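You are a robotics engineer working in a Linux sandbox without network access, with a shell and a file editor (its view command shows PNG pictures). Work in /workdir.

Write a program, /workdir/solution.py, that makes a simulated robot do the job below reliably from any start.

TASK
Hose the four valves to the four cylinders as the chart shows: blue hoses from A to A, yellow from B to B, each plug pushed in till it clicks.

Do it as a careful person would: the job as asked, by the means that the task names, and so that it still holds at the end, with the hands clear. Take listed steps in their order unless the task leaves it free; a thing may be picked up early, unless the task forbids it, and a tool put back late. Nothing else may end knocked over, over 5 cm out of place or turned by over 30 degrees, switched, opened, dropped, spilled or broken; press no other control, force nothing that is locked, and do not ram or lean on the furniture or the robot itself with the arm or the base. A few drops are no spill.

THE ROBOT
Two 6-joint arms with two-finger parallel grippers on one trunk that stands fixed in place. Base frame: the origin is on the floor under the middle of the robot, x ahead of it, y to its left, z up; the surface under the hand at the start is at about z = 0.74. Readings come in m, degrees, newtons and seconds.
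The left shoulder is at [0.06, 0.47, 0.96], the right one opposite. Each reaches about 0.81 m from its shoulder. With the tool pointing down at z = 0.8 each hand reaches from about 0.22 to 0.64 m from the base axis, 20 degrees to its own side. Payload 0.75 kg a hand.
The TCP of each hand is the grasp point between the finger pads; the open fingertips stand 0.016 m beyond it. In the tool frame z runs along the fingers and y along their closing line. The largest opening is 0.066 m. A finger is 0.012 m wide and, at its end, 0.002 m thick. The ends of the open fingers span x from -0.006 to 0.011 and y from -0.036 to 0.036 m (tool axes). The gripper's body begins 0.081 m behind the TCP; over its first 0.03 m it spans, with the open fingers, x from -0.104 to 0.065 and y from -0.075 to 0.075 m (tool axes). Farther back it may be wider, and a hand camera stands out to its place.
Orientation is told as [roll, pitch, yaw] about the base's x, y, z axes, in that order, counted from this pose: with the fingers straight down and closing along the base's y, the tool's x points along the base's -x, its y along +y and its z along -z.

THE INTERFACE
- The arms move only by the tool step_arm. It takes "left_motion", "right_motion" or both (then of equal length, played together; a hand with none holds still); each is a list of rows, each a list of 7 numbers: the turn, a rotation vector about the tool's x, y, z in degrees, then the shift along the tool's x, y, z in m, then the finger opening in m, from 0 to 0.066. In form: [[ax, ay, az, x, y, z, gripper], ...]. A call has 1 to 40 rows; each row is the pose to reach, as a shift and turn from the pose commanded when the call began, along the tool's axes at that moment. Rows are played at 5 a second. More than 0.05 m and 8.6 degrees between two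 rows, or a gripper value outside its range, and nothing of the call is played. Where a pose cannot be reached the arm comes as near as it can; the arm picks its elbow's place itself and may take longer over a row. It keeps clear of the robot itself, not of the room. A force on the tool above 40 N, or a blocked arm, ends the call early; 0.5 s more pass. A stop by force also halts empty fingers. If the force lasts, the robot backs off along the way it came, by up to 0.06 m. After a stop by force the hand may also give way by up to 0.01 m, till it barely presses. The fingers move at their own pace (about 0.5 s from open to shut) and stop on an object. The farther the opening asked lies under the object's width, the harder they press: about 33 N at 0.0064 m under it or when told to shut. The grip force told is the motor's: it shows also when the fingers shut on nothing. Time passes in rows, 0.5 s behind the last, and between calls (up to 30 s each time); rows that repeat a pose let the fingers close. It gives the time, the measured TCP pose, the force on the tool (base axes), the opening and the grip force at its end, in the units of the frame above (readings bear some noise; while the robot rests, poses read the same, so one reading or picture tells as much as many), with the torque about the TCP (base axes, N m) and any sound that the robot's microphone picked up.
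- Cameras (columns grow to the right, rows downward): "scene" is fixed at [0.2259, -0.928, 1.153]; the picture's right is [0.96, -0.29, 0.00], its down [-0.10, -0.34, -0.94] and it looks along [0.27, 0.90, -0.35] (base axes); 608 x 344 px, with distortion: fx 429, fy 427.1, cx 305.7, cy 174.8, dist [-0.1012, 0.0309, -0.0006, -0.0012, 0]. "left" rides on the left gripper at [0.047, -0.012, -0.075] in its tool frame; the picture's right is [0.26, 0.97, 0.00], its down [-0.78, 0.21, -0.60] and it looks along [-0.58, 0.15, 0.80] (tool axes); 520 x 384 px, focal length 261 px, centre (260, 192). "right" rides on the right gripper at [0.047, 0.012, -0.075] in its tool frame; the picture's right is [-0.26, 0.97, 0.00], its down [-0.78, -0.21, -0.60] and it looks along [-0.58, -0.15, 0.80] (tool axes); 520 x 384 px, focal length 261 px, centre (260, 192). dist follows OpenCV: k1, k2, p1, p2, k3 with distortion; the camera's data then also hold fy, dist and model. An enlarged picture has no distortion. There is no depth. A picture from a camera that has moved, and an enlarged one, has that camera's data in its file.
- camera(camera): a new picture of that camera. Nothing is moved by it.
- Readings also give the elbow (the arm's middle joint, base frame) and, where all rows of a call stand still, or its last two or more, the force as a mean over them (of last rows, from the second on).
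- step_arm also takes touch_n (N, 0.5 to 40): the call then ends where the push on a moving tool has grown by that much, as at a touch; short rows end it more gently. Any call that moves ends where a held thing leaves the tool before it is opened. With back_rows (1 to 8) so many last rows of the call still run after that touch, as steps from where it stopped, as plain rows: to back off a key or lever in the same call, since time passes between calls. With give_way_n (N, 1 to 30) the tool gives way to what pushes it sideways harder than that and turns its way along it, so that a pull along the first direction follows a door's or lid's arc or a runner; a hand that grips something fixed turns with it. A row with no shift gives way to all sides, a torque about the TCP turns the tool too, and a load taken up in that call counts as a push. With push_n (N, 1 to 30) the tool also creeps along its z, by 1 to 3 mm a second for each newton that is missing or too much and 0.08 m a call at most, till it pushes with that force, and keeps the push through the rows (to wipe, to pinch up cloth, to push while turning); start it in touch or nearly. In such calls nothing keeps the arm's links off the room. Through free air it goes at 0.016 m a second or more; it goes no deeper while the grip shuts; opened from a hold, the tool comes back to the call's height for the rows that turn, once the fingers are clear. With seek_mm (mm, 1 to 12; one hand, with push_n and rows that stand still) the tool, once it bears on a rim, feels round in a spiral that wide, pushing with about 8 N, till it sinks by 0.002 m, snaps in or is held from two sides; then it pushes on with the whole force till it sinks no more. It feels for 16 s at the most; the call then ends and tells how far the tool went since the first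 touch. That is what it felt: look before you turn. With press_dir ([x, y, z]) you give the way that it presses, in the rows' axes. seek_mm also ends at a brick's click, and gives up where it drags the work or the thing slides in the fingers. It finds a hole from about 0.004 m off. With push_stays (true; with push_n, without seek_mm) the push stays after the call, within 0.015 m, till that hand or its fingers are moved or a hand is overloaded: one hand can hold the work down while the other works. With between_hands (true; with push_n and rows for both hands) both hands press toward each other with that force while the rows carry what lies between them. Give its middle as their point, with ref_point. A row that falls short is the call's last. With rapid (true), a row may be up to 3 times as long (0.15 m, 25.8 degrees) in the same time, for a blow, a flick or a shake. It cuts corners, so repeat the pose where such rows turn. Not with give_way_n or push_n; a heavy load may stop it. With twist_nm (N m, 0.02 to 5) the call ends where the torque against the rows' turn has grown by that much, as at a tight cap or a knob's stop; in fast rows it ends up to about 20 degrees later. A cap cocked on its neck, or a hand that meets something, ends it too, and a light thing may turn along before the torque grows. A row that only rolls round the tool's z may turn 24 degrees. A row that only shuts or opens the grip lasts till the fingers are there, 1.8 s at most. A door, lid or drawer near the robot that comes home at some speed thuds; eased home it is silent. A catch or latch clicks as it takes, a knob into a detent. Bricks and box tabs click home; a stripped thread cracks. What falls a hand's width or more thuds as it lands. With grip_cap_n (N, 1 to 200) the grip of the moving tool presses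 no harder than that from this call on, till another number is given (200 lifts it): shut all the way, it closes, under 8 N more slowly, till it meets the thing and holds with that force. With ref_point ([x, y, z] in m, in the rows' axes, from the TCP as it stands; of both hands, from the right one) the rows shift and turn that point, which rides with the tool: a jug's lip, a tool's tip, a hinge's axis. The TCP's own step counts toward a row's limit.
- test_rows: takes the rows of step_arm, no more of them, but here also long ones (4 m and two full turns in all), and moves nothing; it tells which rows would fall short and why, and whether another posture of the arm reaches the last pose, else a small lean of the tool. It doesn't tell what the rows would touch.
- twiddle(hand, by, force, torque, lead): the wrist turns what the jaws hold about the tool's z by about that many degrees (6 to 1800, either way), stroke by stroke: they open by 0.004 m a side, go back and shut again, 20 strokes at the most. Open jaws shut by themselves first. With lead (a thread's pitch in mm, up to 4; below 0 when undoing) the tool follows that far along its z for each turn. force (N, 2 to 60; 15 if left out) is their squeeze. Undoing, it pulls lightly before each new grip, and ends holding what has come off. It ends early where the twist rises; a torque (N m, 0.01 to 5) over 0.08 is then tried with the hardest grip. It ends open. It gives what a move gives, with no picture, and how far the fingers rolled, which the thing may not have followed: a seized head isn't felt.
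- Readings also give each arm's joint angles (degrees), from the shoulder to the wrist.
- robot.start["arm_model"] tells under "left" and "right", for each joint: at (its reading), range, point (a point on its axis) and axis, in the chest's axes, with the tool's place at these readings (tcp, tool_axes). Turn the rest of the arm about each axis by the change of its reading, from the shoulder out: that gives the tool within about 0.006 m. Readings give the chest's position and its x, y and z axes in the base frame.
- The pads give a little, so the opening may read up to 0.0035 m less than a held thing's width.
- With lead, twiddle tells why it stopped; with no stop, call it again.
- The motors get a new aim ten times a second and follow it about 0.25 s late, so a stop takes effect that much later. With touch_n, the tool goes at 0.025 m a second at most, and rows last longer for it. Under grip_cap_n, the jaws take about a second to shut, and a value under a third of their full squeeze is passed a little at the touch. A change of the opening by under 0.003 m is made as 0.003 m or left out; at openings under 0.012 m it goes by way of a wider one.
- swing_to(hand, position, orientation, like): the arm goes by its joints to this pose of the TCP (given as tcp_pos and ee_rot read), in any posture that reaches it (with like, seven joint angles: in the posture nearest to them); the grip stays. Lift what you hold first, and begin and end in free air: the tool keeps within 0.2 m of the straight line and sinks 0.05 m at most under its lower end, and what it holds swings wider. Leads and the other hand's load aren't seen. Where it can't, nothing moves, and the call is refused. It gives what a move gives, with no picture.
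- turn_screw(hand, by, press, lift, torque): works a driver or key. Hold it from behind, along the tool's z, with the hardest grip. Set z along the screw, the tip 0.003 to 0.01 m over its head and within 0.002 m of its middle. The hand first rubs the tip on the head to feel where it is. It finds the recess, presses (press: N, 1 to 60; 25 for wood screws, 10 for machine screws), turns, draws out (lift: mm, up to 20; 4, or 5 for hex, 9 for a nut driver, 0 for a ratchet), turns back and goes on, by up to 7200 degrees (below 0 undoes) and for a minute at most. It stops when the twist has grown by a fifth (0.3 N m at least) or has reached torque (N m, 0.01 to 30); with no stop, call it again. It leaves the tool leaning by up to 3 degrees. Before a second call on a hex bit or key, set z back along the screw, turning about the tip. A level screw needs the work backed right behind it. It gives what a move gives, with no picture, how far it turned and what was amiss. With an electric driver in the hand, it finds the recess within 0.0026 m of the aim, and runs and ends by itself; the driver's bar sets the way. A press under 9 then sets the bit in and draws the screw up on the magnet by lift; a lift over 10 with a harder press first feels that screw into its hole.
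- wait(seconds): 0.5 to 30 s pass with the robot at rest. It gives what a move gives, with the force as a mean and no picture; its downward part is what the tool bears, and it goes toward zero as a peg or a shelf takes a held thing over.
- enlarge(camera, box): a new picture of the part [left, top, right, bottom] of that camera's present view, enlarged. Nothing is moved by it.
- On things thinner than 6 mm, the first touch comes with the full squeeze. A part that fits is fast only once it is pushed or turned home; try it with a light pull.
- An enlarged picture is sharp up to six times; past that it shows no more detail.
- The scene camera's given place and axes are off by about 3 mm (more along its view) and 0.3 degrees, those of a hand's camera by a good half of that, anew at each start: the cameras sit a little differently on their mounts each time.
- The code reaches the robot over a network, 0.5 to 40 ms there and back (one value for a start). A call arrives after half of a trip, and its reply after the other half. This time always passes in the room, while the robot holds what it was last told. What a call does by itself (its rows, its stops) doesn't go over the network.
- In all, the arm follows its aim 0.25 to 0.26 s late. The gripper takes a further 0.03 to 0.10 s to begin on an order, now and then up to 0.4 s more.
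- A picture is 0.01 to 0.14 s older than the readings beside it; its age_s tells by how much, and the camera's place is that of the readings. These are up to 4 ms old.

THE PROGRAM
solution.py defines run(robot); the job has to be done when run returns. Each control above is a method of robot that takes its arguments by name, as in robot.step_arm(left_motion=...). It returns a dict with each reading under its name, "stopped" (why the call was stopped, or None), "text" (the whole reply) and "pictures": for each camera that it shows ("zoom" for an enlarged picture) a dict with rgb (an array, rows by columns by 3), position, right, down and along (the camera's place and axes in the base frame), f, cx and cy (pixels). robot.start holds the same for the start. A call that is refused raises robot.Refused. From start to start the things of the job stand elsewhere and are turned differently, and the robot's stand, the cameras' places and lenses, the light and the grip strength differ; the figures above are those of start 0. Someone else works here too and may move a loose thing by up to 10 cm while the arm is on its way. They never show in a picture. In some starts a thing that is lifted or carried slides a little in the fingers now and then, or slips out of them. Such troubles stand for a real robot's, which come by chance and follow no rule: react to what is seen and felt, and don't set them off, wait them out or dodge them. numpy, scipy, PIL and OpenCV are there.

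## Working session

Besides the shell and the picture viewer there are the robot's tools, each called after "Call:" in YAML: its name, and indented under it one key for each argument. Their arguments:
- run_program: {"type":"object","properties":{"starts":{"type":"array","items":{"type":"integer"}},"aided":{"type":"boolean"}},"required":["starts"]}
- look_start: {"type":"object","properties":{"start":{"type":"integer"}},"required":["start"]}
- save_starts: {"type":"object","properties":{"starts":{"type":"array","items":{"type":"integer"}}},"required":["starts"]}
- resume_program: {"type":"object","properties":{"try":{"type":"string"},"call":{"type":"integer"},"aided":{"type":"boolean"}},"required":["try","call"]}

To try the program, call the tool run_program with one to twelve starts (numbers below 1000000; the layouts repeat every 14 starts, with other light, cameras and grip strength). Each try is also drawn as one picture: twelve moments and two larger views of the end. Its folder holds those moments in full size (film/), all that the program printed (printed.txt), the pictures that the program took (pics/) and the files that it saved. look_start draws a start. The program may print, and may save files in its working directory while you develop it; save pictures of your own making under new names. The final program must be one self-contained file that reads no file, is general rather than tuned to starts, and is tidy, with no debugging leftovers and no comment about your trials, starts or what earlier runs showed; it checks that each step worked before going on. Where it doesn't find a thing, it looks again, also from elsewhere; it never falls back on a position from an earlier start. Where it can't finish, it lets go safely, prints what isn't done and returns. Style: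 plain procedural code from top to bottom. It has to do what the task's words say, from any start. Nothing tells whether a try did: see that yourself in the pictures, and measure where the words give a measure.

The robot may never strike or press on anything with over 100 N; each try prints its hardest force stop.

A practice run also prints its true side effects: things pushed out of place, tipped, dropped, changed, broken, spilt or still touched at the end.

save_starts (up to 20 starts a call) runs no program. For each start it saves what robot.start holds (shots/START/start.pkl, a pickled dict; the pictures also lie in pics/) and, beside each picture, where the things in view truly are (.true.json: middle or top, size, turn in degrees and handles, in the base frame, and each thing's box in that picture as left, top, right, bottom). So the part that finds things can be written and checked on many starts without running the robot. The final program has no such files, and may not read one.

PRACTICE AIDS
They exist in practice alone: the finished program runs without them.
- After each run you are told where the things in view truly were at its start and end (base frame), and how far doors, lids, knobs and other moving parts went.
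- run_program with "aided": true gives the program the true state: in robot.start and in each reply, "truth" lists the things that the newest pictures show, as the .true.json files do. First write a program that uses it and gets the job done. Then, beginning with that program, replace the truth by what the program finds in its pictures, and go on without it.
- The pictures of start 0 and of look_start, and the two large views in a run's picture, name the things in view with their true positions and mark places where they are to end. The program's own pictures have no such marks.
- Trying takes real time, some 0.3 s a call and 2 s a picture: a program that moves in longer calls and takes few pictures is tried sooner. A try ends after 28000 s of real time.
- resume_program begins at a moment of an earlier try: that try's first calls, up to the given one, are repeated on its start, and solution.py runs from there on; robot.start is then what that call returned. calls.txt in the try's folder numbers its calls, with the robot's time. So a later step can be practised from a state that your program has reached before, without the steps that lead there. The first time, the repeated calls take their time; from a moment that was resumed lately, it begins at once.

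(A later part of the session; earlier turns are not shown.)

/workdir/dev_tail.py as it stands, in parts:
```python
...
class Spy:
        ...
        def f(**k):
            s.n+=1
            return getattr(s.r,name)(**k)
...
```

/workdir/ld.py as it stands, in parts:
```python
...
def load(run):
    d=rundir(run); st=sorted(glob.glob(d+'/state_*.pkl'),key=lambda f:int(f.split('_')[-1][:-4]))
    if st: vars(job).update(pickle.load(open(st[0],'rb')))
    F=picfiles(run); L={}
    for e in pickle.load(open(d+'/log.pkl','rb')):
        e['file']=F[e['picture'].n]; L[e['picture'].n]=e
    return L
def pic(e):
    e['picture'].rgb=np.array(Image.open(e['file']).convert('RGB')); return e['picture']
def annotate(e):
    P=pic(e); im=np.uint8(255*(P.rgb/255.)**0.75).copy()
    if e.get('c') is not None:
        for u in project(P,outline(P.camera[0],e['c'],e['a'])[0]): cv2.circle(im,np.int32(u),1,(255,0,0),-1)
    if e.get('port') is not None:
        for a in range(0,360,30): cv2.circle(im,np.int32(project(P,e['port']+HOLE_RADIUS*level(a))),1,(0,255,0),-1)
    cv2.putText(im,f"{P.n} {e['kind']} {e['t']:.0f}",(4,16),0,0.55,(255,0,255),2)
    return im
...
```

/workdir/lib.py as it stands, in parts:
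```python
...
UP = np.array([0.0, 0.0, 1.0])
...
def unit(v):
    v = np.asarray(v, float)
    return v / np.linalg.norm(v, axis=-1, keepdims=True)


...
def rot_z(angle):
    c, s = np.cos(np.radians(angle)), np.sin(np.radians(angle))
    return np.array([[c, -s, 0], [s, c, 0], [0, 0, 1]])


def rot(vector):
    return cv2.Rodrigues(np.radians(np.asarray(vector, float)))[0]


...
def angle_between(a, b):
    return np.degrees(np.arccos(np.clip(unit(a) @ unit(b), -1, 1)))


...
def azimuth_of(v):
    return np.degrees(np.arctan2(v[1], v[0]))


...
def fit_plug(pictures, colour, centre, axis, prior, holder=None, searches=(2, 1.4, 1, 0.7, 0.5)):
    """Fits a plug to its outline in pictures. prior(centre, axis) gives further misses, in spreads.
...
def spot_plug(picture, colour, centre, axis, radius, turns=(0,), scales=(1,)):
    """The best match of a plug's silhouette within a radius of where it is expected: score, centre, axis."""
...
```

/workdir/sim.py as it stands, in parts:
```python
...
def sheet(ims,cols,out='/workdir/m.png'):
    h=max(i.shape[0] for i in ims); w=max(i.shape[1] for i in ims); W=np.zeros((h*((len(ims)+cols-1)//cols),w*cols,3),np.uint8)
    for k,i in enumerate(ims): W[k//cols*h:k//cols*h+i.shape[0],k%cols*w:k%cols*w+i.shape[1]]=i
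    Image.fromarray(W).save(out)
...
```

Call:
run_program:
  starts: [42,43,45,46,47,48,49,51,52,53,54,55]

```text
start 42: the program ran to its end; ended at 782 s after 485 calls; force stops 0; side effects: none; picture: runs/021_start42/film.png
truly, at the start (base frame, m): blue air hose middle [0.386, 0.311, 0.743]; blue hose plug middle [0.362, 0.212, 0.746], turned 5.0 degrees; blue hose plug middle [0.406, 0.211, 0.746], turned 13.0 degrees; blue air hose middle [0.473, 0.282, 0.743]; blue hose plug middle [0.441, 0.186, 0.746], turned 0.0 degrees; blue hose plug middle [0.484, 0.181, 0.746], turned 8.0 degrees; blue air hose middle [0.578, 0.277, 0.744]; blue hose plug middle [0.536, 0.183, 0.746], turned 169.0 degrees; blue hose plug middle [0.577, 0.176, 0.746], turned 167.0 degrees; blue air hose middle [0.631, 0.24, 0.744]; blue hose plug middle [0.62, 0.135, 0.746], turned 4.0 degrees; blue hose plug middle [0.66, 0.147, 0.746], turned 0.0 degrees; yellow air hose middle [0.381, -0.386, 0.743]; yellow hose plug middle [0.357, -0.287, 0.746], turned 5.0 degrees; yellow hose plug middle [0.401, -0.286, 0.746], turned 178.0 degrees; yellow air hose middle [0.478, -0.365, 0.743]
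truly, at the end (base frame, m): blue air hose middle [0.491, 0.051, 0.841]; blue hose plug middle [0.448, 0.022, 0.805], turned 49.0 degrees; blue hose plug middle [0.522, -0.01, 0.806], turned 155.0 degrees; blue air hose middle [0.508, -0.088, 0.816]; blue hose plug middle [0.448, -0.122, 0.805], turned 139.0 degrees; blue hose plug middle [0.522, -0.09, 0.806], turned 82.0 degrees; blue air hose middle [0.514, -0.098, 0.825]; blue hose plug middle [0.448, -0.074, 0.805], turned 137.0 degrees; blue hose plug middle [0.522, -0.17, 0.806], turned 82.0 degrees; blue air hose middle [0.523, 0.003, 0.849]; blue hose plug middle [0.522, 0.07, 0.806], turned 115.0 degrees; blue hose plug middle [0.448, -0.026, 0.805], turned 40.0 degrees; yellow air hose middle [0.516, -0.011, 0.832]; yellow hose plug middle [0.6, -0.01, 0.806], turned 27.0 degrees; yellow hose plug middle [0.403, 0.022, 0.805], turned 128.0 degrees; yellow air hose middle [0.519, -0.115, 0.839]
seated 16 [] 0

start 43: the program ran to its end; ended at 763 s after 465 calls; force stops 0; side effects: none; picture: runs/021_start43/film.png
truly, at the start (base frame, m): blue air hose middle [0.262, 0.3, 0.743]; blue air hose middle [0.372, 0.301, 0.745]; blue hose plug middle [0.346, 0.204, 0.746], turned 174.0 degrees; blue hose plug middle [0.382, 0.2, 0.746], turned 177.0 degrees; blue air hose middle [0.43, 0.268, 0.744]; blue hose plug middle [0.432, 0.171, 0.746], turned 16.0 degrees; blue hose plug middle [0.468, 0.172, 0.746], turned 13.0 degrees; blue air hose middle [0.525, 0.277, 0.743]; blue hose plug middle [0.545, 0.176, 0.746], turned 24.0 degrees; blue hose plug middle [0.584, 0.196, 0.746], turned 25.0 degrees; yellow air hose middle [0.269, -0.368, 0.743]; yellow hose plug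 middle [0.26, -0.267, 0.746], turned -3.0 degrees; yellow hose plug middle [0.304, -0.272, 0.746], turned 170.0 degrees; yellow air hose middle [0.348, -0.391, 0.743]; yellow hose plug middle [0.338, -0.289, 0.746], turned -3.0 degrees; yellow hose plug middle [0.382, -0.294, 0.746], turned 170.0 degrees
truly, at the end (base frame, m): blue air hose middle [0.379, -0.063, 0.867]; blue hose plug middle [0.348, -0.122, 0.805], turned 50.0 degrees; blue hose plug middle [0.422, -0.09, 0.806], turned 101.0 degrees; blue air hose middle [0.418, -0.095, 0.819]; blue hose plug middle [0.348, -0.074, 0.805], turned 132.0 degrees; blue hose plug middle [0.422, -0.17, 0.806], turned 37.0 degrees; blue air hose middle [0.365, 0.035, 0.815]; blue hose plug middle [0.348, -0.026, 0.805], turned 121.0 degrees; blue hose plug middle [0.422, 0.07, 0.806], turned 106.0 degrees; blue air hose middle [0.407, 0.046, 0.829]; blue hose plug middle [0.348, 0.022, 0.805], turned 149.0 degrees; blue hose plug middle [0.422, -0.01, 0.806], turned 98.0 degrees; yellow air hose middle [0.418, 0.03, 0.824]; yellow hose plug middle [0.302, 0.022, 0.805], turned 75.0 degrees; yellow hose plug middle [0.5, -0.01, 0.806], turned 70.0 degrees; yellow air hose middle [0.424, 0.003, 0.839]
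seated 16 [] 0

start 45: the program ran to its end; ended at 757 s after 455 calls; force stops 0; side effects: none; picture: runs/021_start45/film.png
truly, at the start (base frame, m): blue air hose middle [0.31, 0.26, 0.744]; blue hose plug middle [0.327, 0.159, 0.746], turned -159.0 degrees; blue hose plug middle [0.374, 0.179, 0.747], turned -77.0 degrees; blue air hose middle [0.376, 0.206, 0.744]; blue hose plug middle [0.349, 0.1, 0.746], turned 175.0 degrees; blue hose plug middle [0.393, 0.113, 0.746], turned -5.0 degrees; blue air hose middle [0.436, 0.227, 0.744]; blue hose plug middle [0.459, 0.137, 0.747], turned 4.0 degrees; blue hose plug middle [0.501, 0.139, 0.746], turned 28.0 degrees; blue air hose middle [0.594, 0.244, 0.743]; blue hose plug middle [0.584, 0.142, 0.746], turned 14.0 degrees; blue hose plug middle [0.628, 0.148, 0.746], turned 22.0 degrees; yellow air hose middle [0.268, -0.458, 0.743]; yellow hose plug middle [0.281, -0.353, 0.746], turned -18.0 degrees; yellow hose plug middle [0.321, -0.375, 0.747], turned -18.0 degrees; yellow air hose middle [0.348, -0.405, 0.744]
truly, at the end (base frame, m): blue air hose middle [0.416, -0.013, 0.873]; blue hose plug middle [0.398, -0.076, 0.805], turned 46.0 degrees; blue hose plug middle [0.472, 0.02, 0.806], turned 166.0 degrees; blue air hose middle [0.446, -0.058, 0.808]; blue hose plug middle [0.472, -0.06, 0.806], turned 135.0 degrees; blue hose plug middle [0.398, -0.028, 0.806], turned 95.0 degrees; blue air hose middle [0.467, -0.189, 0.816]; blue hose plug middle [0.398, -0.172, 0.805], turned 141.0 degrees; blue hose plug middle [0.472, -0.14, 0.806], turned 36.0 degrees; blue air hose middle [0.477, -0.137, 0.856]; blue hose plug middle [0.472, -0.22, 0.806], turned 19.0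 degrees; blue hose plug middle [0.398, -0.124, 0.805], turned 164.0 degrees; yellow air hose middle [0.477, -0.144, 0.849]; yellow hose plug middle [0.55, -0.22, 0.806], turned -138.0 degrees; yellow hose plug middle [0.352, -0.124, 0.805], turned -61.0 degrees; yellow air hose middle [0.462, -0.186, 0.84]
seated 16 [(329, "the fingers don't get down t")] 1

start 46: the program ran to its end; ended at 748 s after 467 calls; force stops 0; side effects: none; picture: runs/021_start46/film.png
truly, at the start (base frame, m): blue air hose middle [0.256, 0.253, 0.743]; blue hose plug middle [0.265, 0.152, 0.746], turned 24.0 degrees; blue hose plug middle [0.307, 0.165, 0.746], turned 31.0 degrees; blue air hose middle [0.359, 0.231, 0.743]; blue hose plug middle [0.342, 0.13, 0.746], turned 10.0 degrees; blue hose plug middle [0.386, 0.132, 0.746], turned 18.0 degrees; blue air hose middle [0.441, 0.239, 0.743]; blue hose plug middle [0.42, 0.139, 0.746], turned 7.0 degrees; blue hose plug middle [0.464, 0.14, 0.746], turned 15.0 degrees; blue air hose middle [0.619, 0.188, 0.743]; blue hose plug middle [0.578, 0.094, 0.746], turned -5.0 degrees; blue hose plug middle [0.621, 0.086, 0.746], turned 3.0 degrees; yellow air hose middle [0.319, -0.477, 0.743]; yellow hose plug middle [0.319, -0.375, 0.746], turned -10.0 degrees; yellow hose plug middle [0.365, -0.384, 0.746], turned 162.0 degrees; yellow air hose middle [0.376, -0.413, 0.744]
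truly, at the end (base frame, m): blue air hose middle [0.418, -0.042, 0.824]; blue hose plug middle [0.422, 0.02, 0.806], turned 112.0 degrees; blue hose plug middle [0.348, -0.076, 0.805], turned 25.0 degrees; blue air hose middle [0.365, -0.065, 0.817]; blue hose plug middle [0.422, -0.06, 0.806], turned 109.0 degrees; blue hose plug middle [0.348, -0.028, 0.805], turned 92.0 degrees; blue air hose middle [0.408, -0.143, 0.815]; blue hose plug middle [0.348, -0.172, 0.805], turned 124.0 degrees; blue hose plug middle [0.422, -0.14, 0.806], turned 75.0 degrees; blue air hose middle [0.423, -0.142, 0.835]; blue hose plug middle [0.348, -0.124, 0.805], turned 155.0 degrees; blue hose plug middle [0.422, -0.22, 0.806], turned 38.0 degrees; yellow air hose middle [0.412, -0.184, 0.84]; yellow hose plug middle [0.5, -0.141, 0.806], turned 69.0 degrees; yellow hose plug middle [0.302, -0.172, 0.805], turned 118.0 degrees; yellow air hose middle [0.413, -0.165, 0.838]
seated 16 [] 0

start 47: the program ran to its end; ended at 968 s after 585 calls; force stops 0; side effects: rig blue pluga is still touched; rig blue plugb is still touched; picture: runs/021_start47/film.png
truly, at the start (base frame, m): blue air hose middle [0.41, 0.31, 0.743]; blue hose plug middle [0.343, 0.233, 0.746], turned -20.0 degrees; blue hose plug middle [0.382, 0.212, 0.746], turned -18.0 degrees; blue air hose middle [0.491, 0.363, 0.745]; blue hose plug middle [0.444, 0.262, 0.746], turned 164.0 degrees; blue hose plug middle [0.489, 0.274, 0.746], turned 159.0 degrees; blue air hose middle [0.555, 0.33, 0.744]; blue hose plug middle [0.536, 0.237, 0.746], turned 4.0 degrees; blue hose plug middle [0.58, 0.224, 0.746], turned 4.0 degrees; blue air hose middle [0.705, 0.319, 0.743];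 blue hose plug middle [0.658, 0.229, 0.746], turned -9.0 degrees; blue hose plug middle [0.7, 0.217, 0.746], turned -1.0 degrees; yellow air hose middle [0.401, -0.337, 0.744]; yellow hose plug middle [0.342, -0.249, 0.746], turned 23.0 degrees; yellow hose plug middle [0.384, -0.242, 0.746], turned 24.0 degrees; yellow air hose middle [0.458, -0.308, 0.745]
truly, at the end (base frame, m): blue air hose middle [0.494, -0.086, 0.813]; blue hose plug middle [0.522, -0.04, 0.806], turned 117.0 degrees; blue hose plug middle [0.448, -0.072, 0.805], turned 89.0 degrees; blue air hose middle [0.511, 0.076, 0.814]; blue hose plug middle [0.448, 0.072, 0.805], turned 99.0 degrees; blue hose plug middle [0.522, 0.04, 0.806], turned 51.0 degrees; blue air hose middle [0.521, -0.056, 0.829]; blue hose plug middle [0.448, -0.024, 0.805], turned 103.0 degrees; blue hose plug middle [0.522, -0.12, 0.806], turned 37.0 degrees; blue air hose middle [0.387, -0.072, 1.102]; blue hose plug middle [0.398, -0.017, 1.008], turned 125.0 degrees; blue hose plug middle [0.4, -0.172, 1.047], turned 66.0 degrees; yellow air hose middle [0.401, -0.337, 0.744]; yellow hose plug middle [0.342, -0.249, 0.746], turned 23.0 degrees; yellow hose plug middle [0.384, -0.242, 0.746], turned 24.0 degrees; yellow air hose middle [0.458, -0.308, 0.745]
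seated 6 [(299, 'regrip'), (316, 'regrip'), (328, "the plug doesn't go home; a ")] 3

start 48: the program ran to its end; ended at 834 s after 510 calls; force stops 0; side effects: none; picture: runs/021_start48/film.png
truly, at the start (base frame, m): blue air hose middle [0.288, 0.324, 0.743]; blue hose plug middle [0.284, 0.222, 0.746], turned 25.0 degrees; blue hose plug middle [0.327, 0.23, 0.746], turned 24.0 degrees; blue air hose middle [0.45, 0.349, 0.744]; blue hose plug middle [0.389, 0.286, 0.746], turned 162.0 degrees; blue hose plug middle [0.434, 0.231, 0.746], turned 166.0 degrees; blue air hose middle [0.474, 0.344, 0.744]; blue hose plug middle [0.485, 0.242, 0.747], turned -29.0 degrees; blue hose plug middle [0.526, 0.258, 0.746], turned 18.0 degrees; blue air hose middle [0.651, 0.317, 0.743]; blue hose plug middle [0.624, 0.219, 0.746], turned 3.0 degrees; blue hose plug middle [0.668, 0.216, 0.746], turned 11.0 degrees; yellow air hose middle [0.382, -0.393, 0.744]; yellow hose plug middle [0.36, -0.291, 0.746], turned -1.0 degrees; yellow hose plug middle [0.398, -0.297, 0.747], turned -59.0 degrees; yellow air hose middle [0.402, -0.313, 0.743]
truly, at the end (base frame, m): blue air hose middle [0.465, 0.089, 0.818]; blue hose plug middle [0.398, 0.072, 0.805], turned 154.0 degrees; blue hose plug middle [0.472, 0.04, 0.806], turned 50.0 degrees; blue air hose middle [0.441, -0.039, 0.816]; blue hose plug middle [0.472, -0.04, 0.806], turned 135.0 degrees; blue hose plug middle [0.398, -0.072, 0.805], turned 79.0 degrees; blue air hose middle [0.467, 0.071, 0.837]; blue hose plug middle [0.472, 0.12, 0.806], turned 161.0 degrees; blue hose plug middle [0.398, 0.024, 0.805], turned 51.0 degrees; blue air hose middle [0.467, -0.042,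 0.83]; blue hose plug middle [0.398, -0.024, 0.805], turned 169.0 degrees; blue hose plug middle [0.472, -0.12, 0.807], turned 67.0 degrees; yellow air hose middle [0.462, 0.034, 0.832]; yellow hose plug middle [0.55, 0.04, 0.806], turned 39.0 degrees; yellow hose plug middle [0.352, 0.072, 0.805], turned 84.0 degrees; yellow air hose middle [0.464, 0.049, 0.827]
seated 16 [(180, 'no hanging plug shows'), (203, 'no hanging plug shows'), (722, "the fingers don't get down t")] 3

start 49: the program ran to its end; ended at 812 s after 501 calls; force stops 0; side effects: none; picture: runs/021_start49/film.png
truly, at the start (base frame, m): blue air hose middle [0.239, 0.26, 0.743]; blue hose plug middle [0.235, 0.158, 0.746], turned 16.0 degrees; blue hose plug middle [0.278, 0.166, 0.746], turned 24.0 degrees; blue air hose middle [0.392, 0.31, 0.745]; blue hose plug middle [0.351, 0.214, 0.746], turned 169.0 degrees; blue hose plug middle [0.396, 0.212, 0.746], turned 166.0 degrees; blue air hose middle [0.457, 0.279, 0.744]; blue hose plug middle [0.439, 0.185, 0.746], turned 4.0 degrees; blue hose plug middle [0.482, 0.175, 0.746], turned 2.0 degrees; blue air hose middle [0.556, 0.262, 0.743]; blue hose plug middle [0.538, 0.162, 0.746], turned 9.0 degrees; blue hose plug middle [0.582, 0.164, 0.746], turned 17.0 degrees; yellow air hose middle [0.295, -0.376, 0.744]; yellow hose plug middle [0.266, -0.272, 0.746], turned 6.0 degrees; yellow hose plug middle [0.313, -0.281, 0.746], turned 5.0 degrees; yellow air hose middle [0.344, -0.363, 0.744]
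truly, at the end (base frame, m): blue air hose middle [0.409, 0.058, 0.841]; blue hose plug middle [0.422, -0.01, 0.806], turned 46.0 degrees; blue hose plug middle [0.348, 0.022, 0.805], turned 96.0 degrees; blue air hose middle [0.398, -0.104, 0.801]; blue hose plug middle [0.422, -0.09, 0.806], turned 124.0 degrees; blue hose plug middle [0.348, -0.122, 0.805], turned 104.0 degrees; blue air hose middle [0.422, -0.098, 0.831]; blue hose plug middle [0.348, -0.074, 0.805], turned 145.0 degrees; blue hose plug middle [0.422, -0.17, 0.806], turned 78.0 degrees; blue air hose middle [0.414, 0.001, 0.826]; blue hose plug middle [0.422, 0.069, 0.806], turned 103.0 degrees; blue hose plug middle [0.348, -0.026, 0.805], turned 41.0 degrees; yellow air hose middle [0.412, -0.127, 0.849]; yellow hose plug middle [0.5, -0.17, 0.806], turned 69.0 degrees; yellow hose plug middle [0.302, -0.074, 0.805], turned 58.0 degrees; yellow air hose middle [0.417, 0.038, 0.839]
seated 16 [(708, 'no hanging plug shows'), (731, 'no hanging plug shows')] 2

start 51: the program ran to its end; ended at 760 s after 473 calls; force stops 0; side effects: none; picture: runs/021_start51/film.png
truly, at the start (base frame, m): blue air hose middle [0.269, 0.352, 0.743]; blue hose plug middle [0.24, 0.255, 0.746], turned 2.0 degrees; blue hose plug middle [0.284, 0.251, 0.746], turned 10.0 degrees; blue air hose middle [0.404, 0.406, 0.744]; blue hose plug middle [0.344, 0.323, 0.746], turned 156.0 degrees; blue hose plug middle [0.383, 0.308, 0.746], turned 160.0 degrees; blue air hose middle [0.404, 0.389, 0.747]; blue hose plug middle [0.444, 0.296, 0.747], turned 23.0 degrees; blue hose plug middle [0.475, 0.318, 0.746], turned 32.0 degrees; blue air hose middle [0.587, 0.36, 0.743];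 blue hose plug middle [0.575, 0.259, 0.746], turned 12.0 degrees; blue hose plug middle [0.619, 0.263, 0.746], turned 20.0 degrees; yellow air hose middle [0.282, -0.288, 0.744]; yellow hose plug middle [0.232, -0.197, 0.746], turned 18.0 degrees; yellow hose plug middle [0.273, -0.19, 0.746], turned 18.0 degrees; yellow air hose middle [0.341, -0.272, 0.744]
truly, at the end (base frame, m): blue air hose middle [0.348, 0.141, 0.842]; blue hose plug middle [0.348, 0.074, 0.805], turned 78.0 degrees; blue hose plug middle [0.422, 0.17, 0.806], turned -174.0 degrees; blue air hose middle [0.368, -0.037, 0.821]; blue hose plug middle [0.422, -0.07, 0.806], turned 123.0 degrees; blue hose plug middle [0.348, 0.026, 0.805], turned 56.0 degrees; blue air hose middle [0.381, -0.031, 0.814]; blue hose plug middle [0.422, 0.01, 0.806], turned 85.0 degrees; blue hose plug middle [0.348, -0.022, 0.805], turned 102.0 degrees; blue air hose middle [0.418, 0.122, 0.818]; blue hose plug middle [0.348, 0.122, 0.805], turned 108.0 degrees; blue hose plug middle [0.422, 0.09, 0.806], turned 42.0 degrees; yellow air hose middle [0.388, -0.053, 0.847]; yellow hose plug middle [0.302, 0.026, 0.805], turned 25.0 degrees; yellow hose plug middle [0.5, -0.07, 0.806], turned 130.0 degrees; yellow air hose middle [0.413, 0.09, 0.833]
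seated 16 [] 0

start 52: the program ran to its end; ended at 684 s after 398 calls; force stops 0; side effects: rig yellow plugb is still touched; picture: runs/021_start52/film.png
truly, at the start (base frame, m): blue air hose middle [0.297, 0.39, 0.743]; blue hose plug middle [0.249, 0.3, 0.746], turned -10.0 degrees; blue hose plug middle [0.291, 0.288, 0.746], turned 59.0 degrees; blue air hose middle [0.366, 0.418, 0.743]; blue hose plug middle [0.34, 0.313, 0.746], turned 172.0 degrees; blue hose plug middle [0.381, 0.324, 0.746], turned -5.0 degrees; blue air hose middle [0.446, 0.379, 0.743]; blue hose plug middle [0.433, 0.278, 0.746], turned 9.0 degrees; blue hose plug middle [0.477, 0.282, 0.746], turned 6.0 degrees; blue air hose middle [0.57, 0.384, 0.743]; blue hose plug middle [0.534, 0.288, 0.746], turned -2.0 degrees; blue hose plug middle [0.577, 0.282, 0.746], turned 6.0 degrees; yellow air hose middle [0.297, -0.303, 0.744]; yellow hose plug middle [0.24, -0.22, 0.746], turned 22.0 degrees; yellow hose plug middle [0.273, -0.203, 0.746], turned 21.0 degrees; yellow air hose middle [0.335, -0.311, 0.744]
truly, at the end (base frame, m): blue air hose middle [0.359, 0.141, 0.82]; blue hose plug middle [0.348, 0.122, 0.805], turned 106.0 degrees; blue hose plug middle [0.422, 0.09, 0.806], turned 108.0 degrees; blue air hose middle [0.41, 0.123, 0.823]; blue hose plug middle [0.422, 0.17, 0.806], turned 163.0 degrees; blue hose plug middle [0.348, 0.075, 0.805], turned 105.0 degrees; blue air hose middle [0.397, 0.04, 0.87]; blue hose plug middle [0.348, -0.022, 0.805], turned 144.0 degrees; blue hose plug middle [0.422, 0.01, 0.806], turned 43.0 degrees; blue air hose middle [0.414, 0.008, 0.846]; blue hose plug middle [0.348, 0.026, 0.805], turned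 156.0 degrees; blue hose plug middle [0.422, -0.07, 0.806], turned 91.0 degrees; yellow air hose middle [0.297, -0.303, 0.744]; yellow hose plug middle [0.24, -0.22, 0.746], turned 22.0 degrees; yellow hose plug middle [0.273, -0.203, 0.746], turned 21.0 degrees; yellow air hose middle [0.334, -0.311, 0.744]
seated 8 [(414, 'no hanging plug shows'), (437, 'no hanging plug shows'), (460, 'no hanging plug shows'), (472, 'no hanging plug shows'), (495, 'no hanging plug shows'), (518, 'no hanging plug shows'), (531, 'no hanging plug shows'), (554, 'no hanging plug shows'), (577, 'no hanging plug shows'), (590, 'no hanging plug shows')] 13

start 53: the program ran to its end; ended at 866 s after 536 calls; force stops 0; side effects: none; picture: runs/021_start53/film.png
truly, at the start (base frame, m): blue air hose middle [0.248, 0.381, 0.743]; blue hose plug middle [0.242, 0.279, 0.746], turned 16.0 degrees; blue hose plug middle [0.286, 0.286, 0.746], turned 24.0 degrees; blue air hose middle [0.384, 0.374, 0.744]; blue hose plug middle [0.352, 0.268, 0.746], turned 169.0 degrees; blue hose plug middle [0.396, 0.283, 0.746], turned 171.0 degrees; blue air hose middle [0.45, 0.364, 0.743]; blue hose plug middle [0.428, 0.264, 0.746], turned 177.0 degrees; blue hose plug middle [0.472, 0.264, 0.746], turned 13.0 degrees; blue air hose middle [0.573, 0.351, 0.743]; blue hose plug middle [0.585, 0.25, 0.746], turned 26.0 degrees; blue hose plug middle [0.627, 0.265, 0.746], turned 33.0 degrees; yellow air hose middle [0.262, -0.247, 0.743]; yellow hose plug middle [0.243, -0.147, 0.746], turned 2.0 degrees; yellow hose plug middle [0.287, -0.148, 0.746], turned 176.0 degrees; yellow air hose middle [0.36, -0.286, 0.744]
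truly, at the end (base frame, m): blue air hose middle [0.392, 0.117, 0.832]; blue hose plug middle [0.422, 0.17, 0.806], turned 142.0 degrees; blue hose plug middle [0.348, 0.074, 0.805], turned 110.0 degrees; blue air hose middle [0.388, 0.095, 0.803]; blue hose plug middle [0.422, 0.09, 0.806], turned 98.0 degrees; blue hose plug middle [0.348, 0.122, 0.805], turned 61.0 degrees; blue air hose middle [0.398, -0.02, 0.795]; blue hose plug middle [0.421, 0.01, 0.806], turned 135.0 degrees; blue hose plug middle [0.348, -0.022, 0.805], turned 55.0 degrees; blue air hose middle [0.416, 0.006, 0.825]; blue hose plug middle [0.348, 0.026, 0.805], turned 156.0 degrees; blue hose plug middle [0.422, -0.07, 0.806], turned 91.0 degrees; yellow air hose middle [0.405, 0.132, 0.883]; yellow hose plug middle [0.5, 0.169, 0.806], turned 99.0 degrees; yellow hose plug middle [0.302, 0.074, 0.805], turned 30.0 degrees; yellow air hose middle [0.388, -0.051, 0.839]
seated 16 [(597, "the fingers don't get down t"), (654, 'the plug keeps out of the fi')] 2

start 54: the program ran to its end; ended at 734 s after 455 calls; force stops 0; side effects: none; picture: runs/021_start54/film.png
truly, at the start (base frame, m): blue air hose middle [0.305, 0.241, 0.74]; blue hose plug middle [0.336, 0.143, 0.746], turned -148.0 degrees; blue hose plug middle [0.374, 0.166, 0.746], turned -149.0 degrees; blue air hose middle [0.421, 0.237, 0.743]; blue hose plug middle [0.419, 0.135, 0.746], turned 18.0 degrees; blue hose plug middle [0.462, 0.144, 0.746], turned 26.0 degrees; blue air hose middle [0.523, 0.257, 0.743]; blue hose plug middle [0.53, 0.155, 0.746], turned 23.0 degrees; blue hose plug middle [0.572, 0.168, 0.746], turned 30.0 degrees; blue air hose middle [0.653, 0.206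, 0.743]; blue hose plug middle [0.645, 0.104, 0.746], turned 14.0 degrees; blue hose plug middle [0.688, 0.11, 0.746], turned 22.0 degrees; yellow air hose middle [0.367, -0.401, 0.743]; yellow hose plug middle [0.338, -0.302, 0.746], turned 7.0 degrees; yellow hose plug middle [0.382, -0.3, 0.746], turned -179.0 degrees; yellow air hose middle [0.496, -0.414, 0.744]
truly, at the end (base frame, m): blue air hose middle [0.511, -0.117, 0.839]; blue hose plug middle [0.448, -0.172, 0.805], turned 99.0 degrees; blue hose plug middle [0.522, -0.14, 0.806], turned 32.0 degrees; blue air hose middle [0.517, -0.148, 0.829]; blue hose plug middle [0.448, -0.124, 0.805], turned 139.0 degrees; blue hose plug middle [0.522, -0.22, 0.806], turned 76.0 degrees; blue air hose middle [0.509, -0.012, 0.831]; blue hose plug middle [0.448, -0.076, 0.805], turned 152.0 degrees; blue hose plug middle [0.522, 0.02, 0.806], turned 43.0 degrees; blue air hose middle [0.497, -0.082, 0.862]; blue hose plug middle [0.522, -0.06, 0.806], turned 131.0 degrees; blue hose plug middle [0.448, -0.028, 0.805], turned -2.0 degrees; yellow air hose middle [0.517, -0.048, 0.852]; yellow hose plug middle [0.6, -0.06, 0.806], turned 92.0 degrees; yellow hose plug middle [0.402, -0.028, 0.805], turned 126.0 degrees; yellow air hose middle [0.516, -0.171, 0.844]
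seated 16 [] 0

start 55: the program ran to its end; ended at 745 s after 458 calls; force stops 0; side effects: none; picture: runs/021_start55/film.png
truly, at the start (base frame, m): blue air hose middle [0.292, 0.245, 0.743]; blue hose plug middle [0.282, 0.143, 0.746], turned 11.0 degrees; blue hose plug middle [0.326, 0.148, 0.746], turned 45.0 degrees; blue air hose middle [0.36, 0.281, 0.743]; blue hose plug middle [0.387, 0.183, 0.746], turned 35.0 degrees; blue hose plug middle [0.426, 0.203, 0.746], turned 75.0 degrees; blue air hose middle [0.472, 0.277, 0.743]; blue hose plug middle [0.469, 0.175, 0.746], turned 17.0 degrees; blue hose plug middle [0.512, 0.183, 0.746], turned 25.0 degrees; blue air hose middle [0.614, 0.277, 0.743]; blue hose plug middle [0.567, 0.188, 0.746], turned -9.0 degrees; blue hose plug middle [0.609, 0.176, 0.746], turned -1.0 degrees; yellow air hose middle [0.315, -0.348, 0.743]; yellow hose plug middle [0.297, -0.247, 0.746], turned 2.0 degrees; yellow hose plug middle [0.341, -0.249, 0.746], turned 175.0 degrees; yellow air hose middle [0.402, -0.362, 0.743]
truly, at the end (base frame, m): blue air hose middle [0.464, -0.102, 0.82]; blue hose plug middle [0.398, -0.074, 0.805], turned 103.0 degrees; blue hose plug middle [0.472, -0.17, 0.806], turned 76.0 degrees; blue air hose middle [0.445, -0.135, 0.816]; blue hose plug middle [0.472, -0.09, 0.806], turned 119.0 degrees; blue hose plug middle [0.398, -0.122, 0.806], turned 84.0 degrees; blue air hose middle [0.453, 0.029, 0.812]; blue hose plug middle [0.398, -0.026, 0.805], turned 107.0 degrees; blue hose plug middle [0.472, 0.07, 0.806], turned 49.0 degrees; blue air hose middle [0.448, -0.017, 0.814]; blue hose plug middle [0.472, -0.01, 0.806], turned 105.0 degrees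; blue hose plug middle [0.398, 0.022, 0.805], turned 39.0 degrees; yellow air hose middle [0.446, -0.032, 0.85]; yellow hose plug middle [0.352, 0.022, 0.805], turned 32.0 degrees; yellow hose plug middle [0.55, -0.01, 0.806], turned 135.0 degrees; yellow air hose middle [0.469, -0.118, 0.841]
seated 16 [] 0
```

```bash
cd /workdir && grep -hE 'GAP|BRANCH|TEXT|IN RECOVER' runs/021*/dev.log | cut -c1-160 | head; echo; grep -A28 -m1 -B12 'SETBACK regrip' runs/021_start47/dev.log | cut -c1-170; echo ...; grep -E 'HOSE 3|pick |ILL' runs/021_start47/dev.log | sed -n '4,12p' | cut -c1-170; python3 - <<'E'
import glob,re,numpy as np
Z=[]
for d in sorted(glob.glob('runs/021*')):
    for l in open(d+'/dev.log'):
        if ' SEAT ' in l:
            a=np.array(list(map(float,re.findall(r'\[([-\d\s.,e]+)\]',l)[0].split()))); Z.append((a[2],d[-2:],l.split()[0],'snap' in l,l.split()[-1]))
z=np.array([x[0] for x in Z]); print(len(z),z.mean().round(2),z.std().round(2)); Z.sort(); print([(float(x[0]),*x[1:]) for x in Z[:4]+Z[-8:]], [x for x in Z if x[4]!='True' or not x[3]])
E
```

```text
249 390.4 TEXT ['heard: thud']
459 755.5 TEXT ['heard: thud']
529 877.4 TEXT ['heard: thud']
547 907.8 TEXT ['heard: thud']

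165 271.8 SEAT ('valve', 2, 'A') snap [-1.4  3.7 11. ] True
168 279.5 plug_in right ('cylinder', 3, 'A') 0.613875417570749 60 ('slant 49', array([ 1.1, -0.4,  0.7]))
172 285.0 held right 0.91 [ 0.4  0.1 -0.2] [-0.4  1.   0.4] 0.0108
172 285.0 hole 0.64 [-0.1 -0.2 -0.1]
175 288.7 try 0 [ 0.2 -0.3  3.8] [ 0.2 -0.  -1.6] [-0.2 -0.3 -5.2] [-2.  1. 11.]
176 289.8 push 14 [ 0.6 -0.6 -7.6] [-7.  3. 21.] [ 0.  -0.1 -0.   0.1 -0.1  0. ] 
177 291.0 push 20 [ 0.8 -0.1 -8.6] [-6.  4. 23.] [ 0.   0.   0.   0.8 -0.1 -0.6] 
178 292.1 push 25 [ 0.7 -0.1 -8.9] [-6.  5. 28.] [ 0.1  0.  -0.1 -0.2 -0.3  0.3] 
179 293.3 push 30 [ 0.6 -0.6 -9.5] [-5.  1. 35.] [ 0.1  0.1 -0.1  0.2 -0.4 -0.2] 
180 294.4 push 34 [  0.4  -0.5 -10.2] [-3.  2. 38.] [ 0.2  0.1 -0.   0.2 -0.5 -0.6] 
182 295.9 held right 0.68 [-0.9 -0.2 -1.4] [ 0.1 -1.4 -0.1] 0.0108
182 295.9 SEAT ('cylinder', 3, 'A')  [ 0.1 -0.1 13.4] True
184 299.4 SETBACK regrip
188 304.3 closed right 0.0108 ('slant 48', array([ 2.8,  0. , -0.3]))
189 304.3 held right 0.75 [ 0.4 -0.3 -0.7] [-1.9 -0.4  2. ] 0.0108
190 306.0 push 14 [ 0.3 -0.4 -8.5] [-6.  4. 17.] [-0.1  0.  -0.   0.6  0.2 -0.5] 
191 307.1 push 20 [ 0.3 -0.5 -8.7] [-5.  2. 23.] [-0.1  0.  -0.1  0.3  0.1 -0.2] 
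192 308.3 push 25 [ 0.4 -0.6 -9. ] [-5.  0. 30.] [-0.   0.   0.1  1.3 -0.1 -1.4] 
193 309.4 push 30 [-0.2 -0.8 -9.4] [-6.  3. 32.] [-0.   0.1 -0.  -0.1 -0.2  0.2] 
194 310.6 push 34 [-0.1 -1.  -9.7] [-2.  1. 38.] [-0.   0.1  0.1  0.8 -0.2 -1.2] 
196 312.1 held right 0.69 [-1.2  0.4 -0.4] [-0.1 -0.5  0.1] 0.0108
196 312.1 SEAT ('cylinder', 3, 'A')  [ 0.4  0.4 13.2] True
198 316.1 SETBACK regrip
202 321.0 closed right 0.0108 ('slant 48', array([2.8, 0. , 1. ]))
203 321.0 held right 0.71 [ 0.3 -0.4 -0.5] [-0.6  0.3  0.6] 0.0108
204 322.7 pull 8 [-0.1  0.1  0.4] [5.8, 3.7, -14.4] 
205 323.8 pull 14 [0.4 0.8 2.5] [7.5, 2.4, -15.4] 
206 324.9 pull 20 [10.4  7.3 39.8] [4.0, 1.5, -4.7] 
208 326.5 held right 0.91 [ 0.6  0.1 -0.8] [ 3.2 -0.3 -3.8] 0.0108
209 328.1 SETBACK the plug doesn't go home; a hose may lie under it
212 329.1 held right 0.93 [-0.  -0.2  0.1] [ 0.   0.2 -0. ] 0.0108
212 329.1 plug_in right ('cylinder', 3, 'A') 0.4775702089278106 15 ('slant 52', array([ 4. , -0.5,  1.1]))
216 336.1 held right 0.93 [-0.   0.   0.1] [ 0.1 -0.3 -0.2] 0.0108
216 336.1 hole 1.0 [-0.  -0.7  0.1]
219 339.8 try 0 [ 1.3 -0.2  4. ] [-0.3 -0.1 -1.4] [-0.  -0.4 -5.9] [-6. -2. 13.]
220 340.9 push 14 [  0.1  -0.3 -11.2] [-7. -3. 20.] [-0.1  0.3 -0.  -0.4 -0.2  0.5] snap
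222 342.3 held right 0.68 [0.2 0.4 0. ] [-0.2 -0.3  0.3] 0.0108
222 342.3 SEAT ('cylinder', 3, 'A') snap [-0.1  0.3 10.7] True
225 349.6 HOSE 3 (('left', ('cylinder', 0, 'A'), 48), ('right', ('valve', 1, 'A'), 48))
227 353.9   plug [0.66  0.23  0.747] -105 0.83 0.93 1.0
227 353.9   plug [0.703 0.219 0.747] -105 0.84 0.86 1.0
...
225 349.6 HOSE 3 (('left', ('cylinder', 0, 'A'), 48), ('right', ('valve', 1, 'A'), 48))
229 357.1 pick left (1, 48, 20, 16) 0.76 0.61 [ 1.2 -1.2 -0.1] [-0.2565 -0.9663 -0.0211]
248 389.0 ILL HELD ['left'] [('slant 48', array([-6. , -0.7,  1.4]))]
264 418.4 ILL HELD ['left'] [('slant 37', array([2. , 1. , 0.9]))]
280 448.7 ILL HELD ['left'] [('slant 36', array([ 3.4,  1.2, -0.8]))]
298 479.2 ILL HELD ['left'] [('slant 36', array([ 3.3,  1.1, -0.1]))]
316 509.4 ILL HELD ['left'] [('slant 35', array([2.9, 0.9, 1. ]))]
334 540.0 ILL HELD ['left'] [('slant 35', array([2.1, 0.7, 0.4]))]
352 570.8 ILL HELD ['left'] [('slant 35', array([ 4.3,  1. , -0.5]))]
176 10.85 0.46
[(9.9, '45', '402', True, 'True'), (9.9, '49', '318', True, 'True'), (9.9, '49', '417', True, 'True'), (10.2, '42', '425', True, 'True'), (11.6, '46', '194', True, 'True'), (11.6, '53', '518', True, 'True'), (11.9, '45', '79', True, 'True'), (12.0, '48', '265', True, 'True'), (12.0, '52', '113', True, 'True'), (12.0, '55', '139', True, 'True'), (13.2, '47', '196', False, 'True'), (13.4, '47', '182', False, 'True')] [(np.float64(13.2), '47', '196', False, 'True'), (np.float64(13.4), '47', '182', False, 'True')]
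```

```bash
cd /workdir && python3 - <<'E'
from ld import *
ims=[]
L=load('021_start47'); ims+=[annotate(e) for e in L.values() if 280<e['t']<345 and e['kind']=='held'][:6]
for run,ts in (('021_start52',(414,437)),('021_start48',(180,)),('021_start49',(708,))):
    L=load(run)
    for t in ts: ims+=[annotate(e) for e in L.values() if abs(e['t']-t)<0.6 and e['kind'] in('upright','peek')][-2:]
sheet([cv2.resize(i,None,fx=.65,fy=.65,interpolation=cv2.INTER_AREA) for i in ims],4)
E
grep -B4 -m2 SETBACK runs/021_start52/dev.log | cut -c1-140
```

```text
241 401.4 at plug [1.2 0.1 1.7]
242 402.7 closed right 0.0115 ('slant 45', array([-0.1,  0. , -0.2]))
246 414.2 held right 0.98 [-0.4  0.2  1.3] [ 1.2 -0.3 -1.3] 0.0115
247 414.2 upright left 0.53 0.22 [ 0.4002 -0.0682  1.0154] [-0.0243 -0.0079 -0.9997]
247 414.2 SETBACK no hanging plug shows
253 420.6 held right 0.82 [ 0.1 -0.3 -0.2] [-0.1  0.3  0.1] 0.0115
257 437.1 held right 0.81 [ 0.2  0.4 -0.9] [-0.5  0.6  0.5] 0.0115
258 437.1 upright left 0.51 0.28 [ 0.4173 -0.0138  1.0041] [ 0.0349  0.0292 -0.999 ]
258 437.1 SETBACK no hanging plug shows
```

View /workdir/m.png

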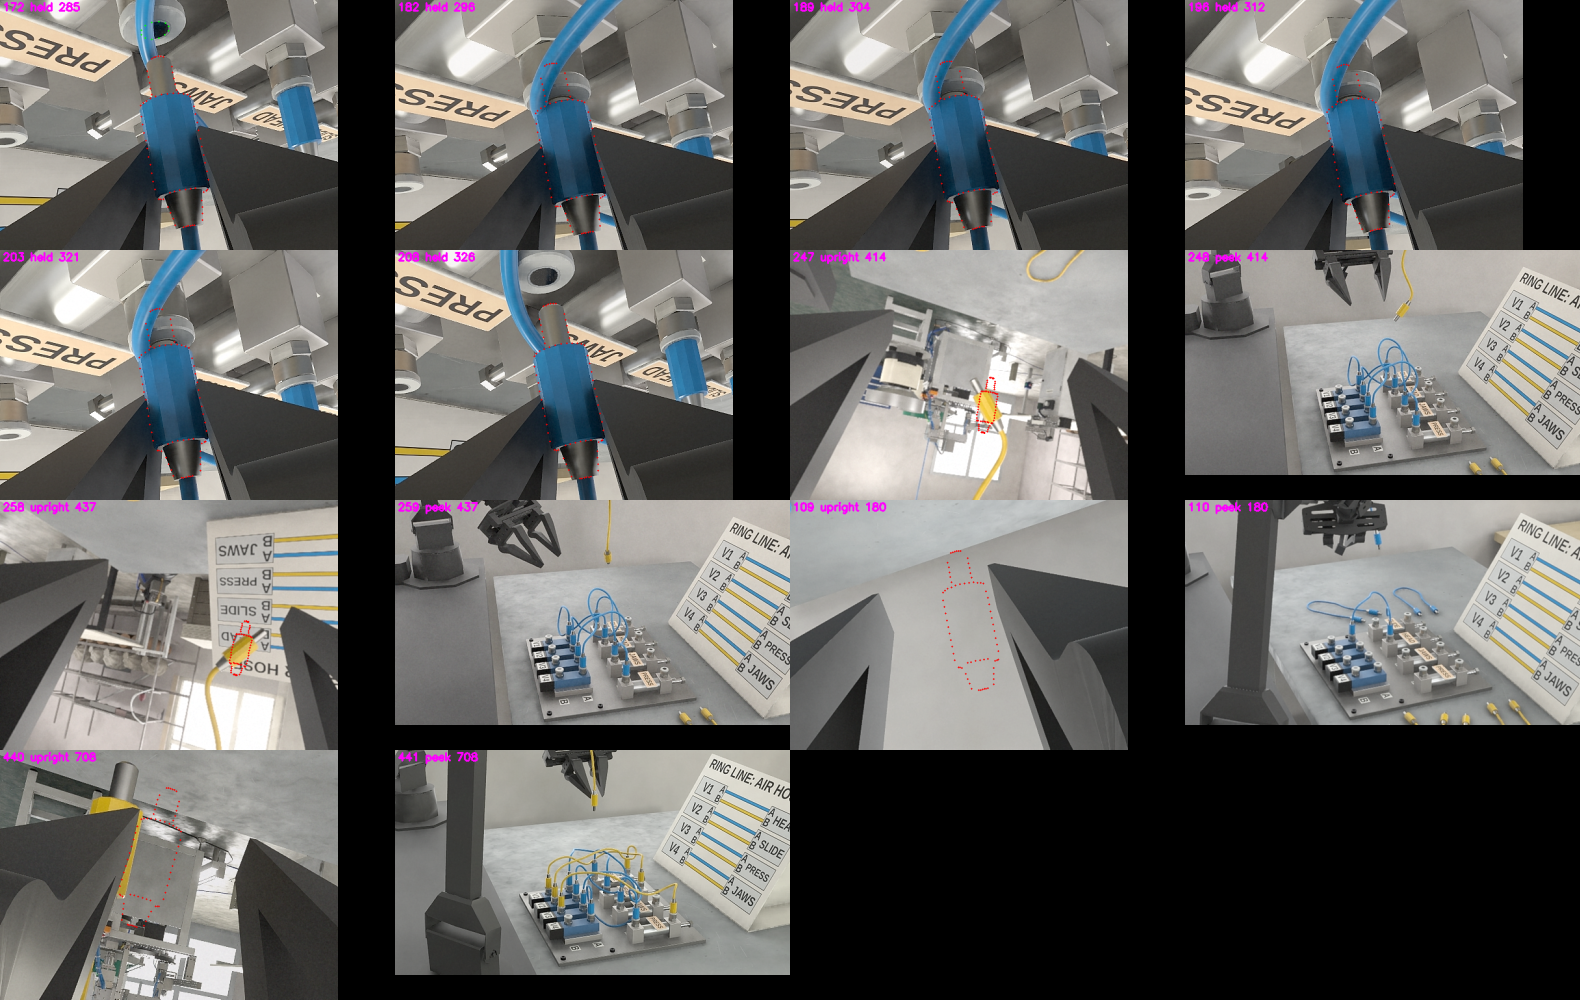

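```bash
cd /workdir
cat > t.py <<'E'
from ld import *
from multiprocessing import Pool
def fh(picture, colour, centre, axis, radius, first):
    scales = (0.75, 0.87, 1, 1.15, 1.3) if first else (0.93, 1, 1.07)
    score, start, lean = spot_plug(picture, colour, centre, axis, radius, range(-45,46,15) if first else (-8,0,8), scales)
    hinge = unit(np.cross(lean, start - picture.camera[0]))
    def fit(tilt):
        a0=rot(tilt*hinge)@lean
        return fit_plug([picture], colour, start, a0, lambda c, a: np.r_[(c - start) / (radius / 3 + 0.002), np.degrees(a - a0) / 8])
    c,a,share=max((fit(t) for t in (0,-12,12)),key=lambda f:f[2]-0.002*angle_between(f[1],axis))
    return c,a,score,share
def work(d):
    L=list(load(d).values()); out=[]; state=None
    for i,e in enumerate(L):
        if e['kind']!='upright': state=None; continue
        P=pic(e); first=state is None
        c,a,score,share=fh(P,e['colour'],e['c'],-UP if first else state,0.06 if first else 0.012,first); state=a
        A=rot_z(azimuth_of(e['pose'][1][:,2]))
        nxt=L[i+1] if i+1<len(L) else None
        if first: f0=(np.degrees(a@A)[:2],score,share); seq=[]
        seq.append(np.degrees(a@A)[0])
        if nxt is None or nxt['kind']!='upright':
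            h=np.degrees(nxt['a']@A)[:2] if nxt and nxt['kind']=='held' and nxt['hand']==e['hand'] else np.array([np.nan]*2)
            out.append((d[-2:],P.n,f0,np.degrees(a@A)[:2],round(share,2),np.degrees(e['a']@A)[:2],h,np.round(seq)))
    return out
if __name__=='__main__':
    R=sum(Pool(4).map(work,['runs/021_start%d'%s for s in (47,52,48,49,42,53)]),[])
    for r in R:
        if np.isnan(r[6][0]) or abs(r[6][0]-r[3][0])>4 or np.abs(r[3]).max()>8: print(r[0],r[1],'first',r[2][0].round(),'%.2f %.2f'%r[2][1:],'last',r[3].round(),r[4],'old',r[5].round(),'held',r[6].round(),r[7])
    ok=[r for r in R if not np.isnan(r[6][0])]
    print(len(ok),'new err',np.std([r[6][0]-r[3][0] for r in ok]),np.mean([r[6][0]-r[3][0] for r in ok]),'old',np.std([r[6][0]-r[5][0] for r in ok]),'held',np.std([r[6][0] for r in ok]))
E
nproc; time python3 t.py
```

```text
2
47 261 first [11.  4.] 0.91 0.96 last [12.  5.] 0.86 old [11.  5.] held [11.  0.] [11. 12. 12. 12.]
47 277 first [13.  5.] 0.90 0.93 last [13.  5.] 0.92 old [12.  5.] held [13.  0.] [13. 13. 13. 13.]
47 295 first [14.  5.] 0.90 0.97 last [13.  4.] 0.86 old [12.  3.] held [13.  1.] [14. 13. 13. 13. 13.]
47 313 first [14.  5.] 0.88 0.97 last [13.  5.] 0.93 old [12.  5.] held [13.  0.] [14. 13. 13. 13. 13.]
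47 331 first [15.  5.] 0.91 0.97 last [13.  5.] 0.93 old [12.  5.] held [12. -1.] [15. 14. 13. 13. 13.]
47 349 first [14.  5.] 0.91 0.99 last [13.  5.] 0.91 old [12.  5.] held [13.  0.] [14. 13. 13. 13. 13.]
47 367 first [14.  4.] 0.91 0.97 last [13.  5.] 0.91 old [12.  5.] held [13.  0.] [14. 14. 14. 13. 13.]
47 385 first [14.  5.] 0.90 0.97 last [13.  5.] 0.93 old [12.  5.] held [13. -1.] [14. 13. 13. 13. 13.]
47 403 first [14.  4.] 0.90 0.97 last [13.  5.] 0.92 old [12.  5.] held [13. -1.] [14. 13. 13. 13. 13.]
47 421 first [14.  5.] 0.90 0.97 last [13.  5.] 0.92 old [12.  5.] held [12. -1.] [14. 14. 14. 13. 13.]
47 437 first [14.  5.] 0.91 0.97 last [13.  4.] 0.89 old [12.  3.] held [12. -1.] [14. 13. 13. 13.]
47 455 first [14.  4.] 0.90 1.00 last [13.  5.] 0.91 old [12.  5.] held [13.  0.] [14. 13. 13. 13. 13.]
47 473 first [14.  4.] 0.90 1.00 last [13.  5.] 0.89 old [12.  5.] held [13. -0.] [14. 13. 13. 13. 13.]
47 491 first [15.  4.] 0.89 0.95 last [13.  5.] 0.92 old [12.  4.] held [13.  0.] [15. 13. 13. 13. 13.]
47 507 first [15.  4.] 0.91 1.00 last [13.  5.] 0.89 old [12.  4.] held [13. -1.] [15. 13. 13. 13.]
47 525 first [14.  5.] 0.89 0.95 last [13.  4.] 0.89 old [12.  4.] held [13.  0.] [14. 13. 13. 13. 13.]
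47 543 first [15.  5.] 0.89 0.97 last [13.  4.] 0.89 old [12.  4.] held [13.  0.] [15. 13. 13. 13. 13.]
47 563 first [14.  4.] 0.91 0.96 last [13.  4.] 0.91 old [12.  4.] held [13.  0.] [14. 14. 12. 13. 13. 13.]
47 581 first [14.  4.] 0.91 0.95 last [13.  4.] 0.91 old [12.  4.] held [14. -2.] [14. 13. 13. 13. 13.]
52 247 first [  7. -35.] 0.85 0.95 last [  7. -35.] 0.95 old [ 0. -1.] held [nan nan] [7.]
52 258 first [-7. 37.] 0.95 0.84 last [-7. 37.] 0.84 old [1. 3.] held [nan nan] [-7.]
52 269 first [-19. -30.] 0.96 0.88 last [-19. -30.] 0.88 old [-2. -5.] held [nan nan] [-19.]
52 279 first [-25. -23.] 0.87 0.94 last [-25. -23.] 0.94 old [  2. -15.] held [nan nan] [-25.]
52 290 first [-10.  36.] 0.94 0.85 last [-10.  36.] 0.85 old [1. 1.] held [nan nan] [-10.]
52 301 first [-19. -28.] 0.92 0.88 last [-19. -28.] 0.88 old [ 1. -5.] held [nan nan] [-19.]
52 311 first [-30. -14.] 0.85 0.93 last [-30. -14.] 0.93 old [-2. -3.] held [nan nan] [-30.]
52 322 first [-10.  36.] 0.92 0.82 last [-10.  36.] 0.82 old [-1.  4.] held [nan nan] [-10.]
52 333 first [-20. -28.] 0.92 0.93 last [-20. -28.] 0.93 old [ 1. -5.] held [nan nan] [-20.]
52 343 first [-30. -14.] 0.84 0.88 last [-30. -14.] 0.88 old [-1. -2.] held [nan nan] [-30.]
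52 354 first [-1. 38.] 0.93 0.85 last [-1. 38.] 0.85 old [0. 1.] held [nan nan] [-1.]
52 365 first [-19. -28.] 0.92 0.91 last [-19. -28.] 0.91 old [ 4. -8.] held [nan nan] [-19.]
52 382 first [-26. -21.] 0.88 0.88 last [-32. -14.] 1.0 old [-23. -12.] held [-30.   2.] [-26. -27. -32. -32. -32.]
52 392 first [-25.  -7.] 0.81 0.66 last [-25.  -7.] 0.66 old [-1. -0.] held [nan nan] [-25.]
48 109 first [-8.  0.] 0.83 0.84 last [-13.   9.] 0.09 old [-0.  0.] held [nan nan] [ -8.  -6.  -5.  -4.  -3.  -3. -13.]
48 120 first [-2.  6.] 0.04 0.15 last [-2.  6.] 0.15 old [-0. -0.] held [nan nan] [-2.]
49 108 first [-4. -2.] 0.83 0.77 last [-10.  -1.] 0.64 old [-9. -1.] held [-1. -2.] [ -4.   0.   0.  -0.  -1. -10.]
49 126 first [4. 4.] 0.81 0.77 last [-5.  5.] 0.59 old [-4.  5.] held [5. 1.] [ 4. -4. -4. -5. -5.]
49 440 first [-3.  4.] 0.82 0.92 last [-12.   5.] 0.22 old [-1.  4.] held [nan nan] [ -3.  -2.  -2.  -3. -12.]
49 451 first [15. 24.] 0.03 0.35 last [15. 24.] 0.35 old [0. 2.] held [nan nan] [15.]
53 394 first [-2.  1.] 0.91 0.86 last [ 5. -1.] 0.92 old [ 4. -1.] held [nan nan] [-2. -3. -3. -3. -0.  5.  5.  5.]
61 new err 1.7307179885769226 0.3757890616261573 old 1.9856435199970603 held 7.755512049610688
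real	0m20.191s
user	0m36.149s
sys	0m1.912s
```

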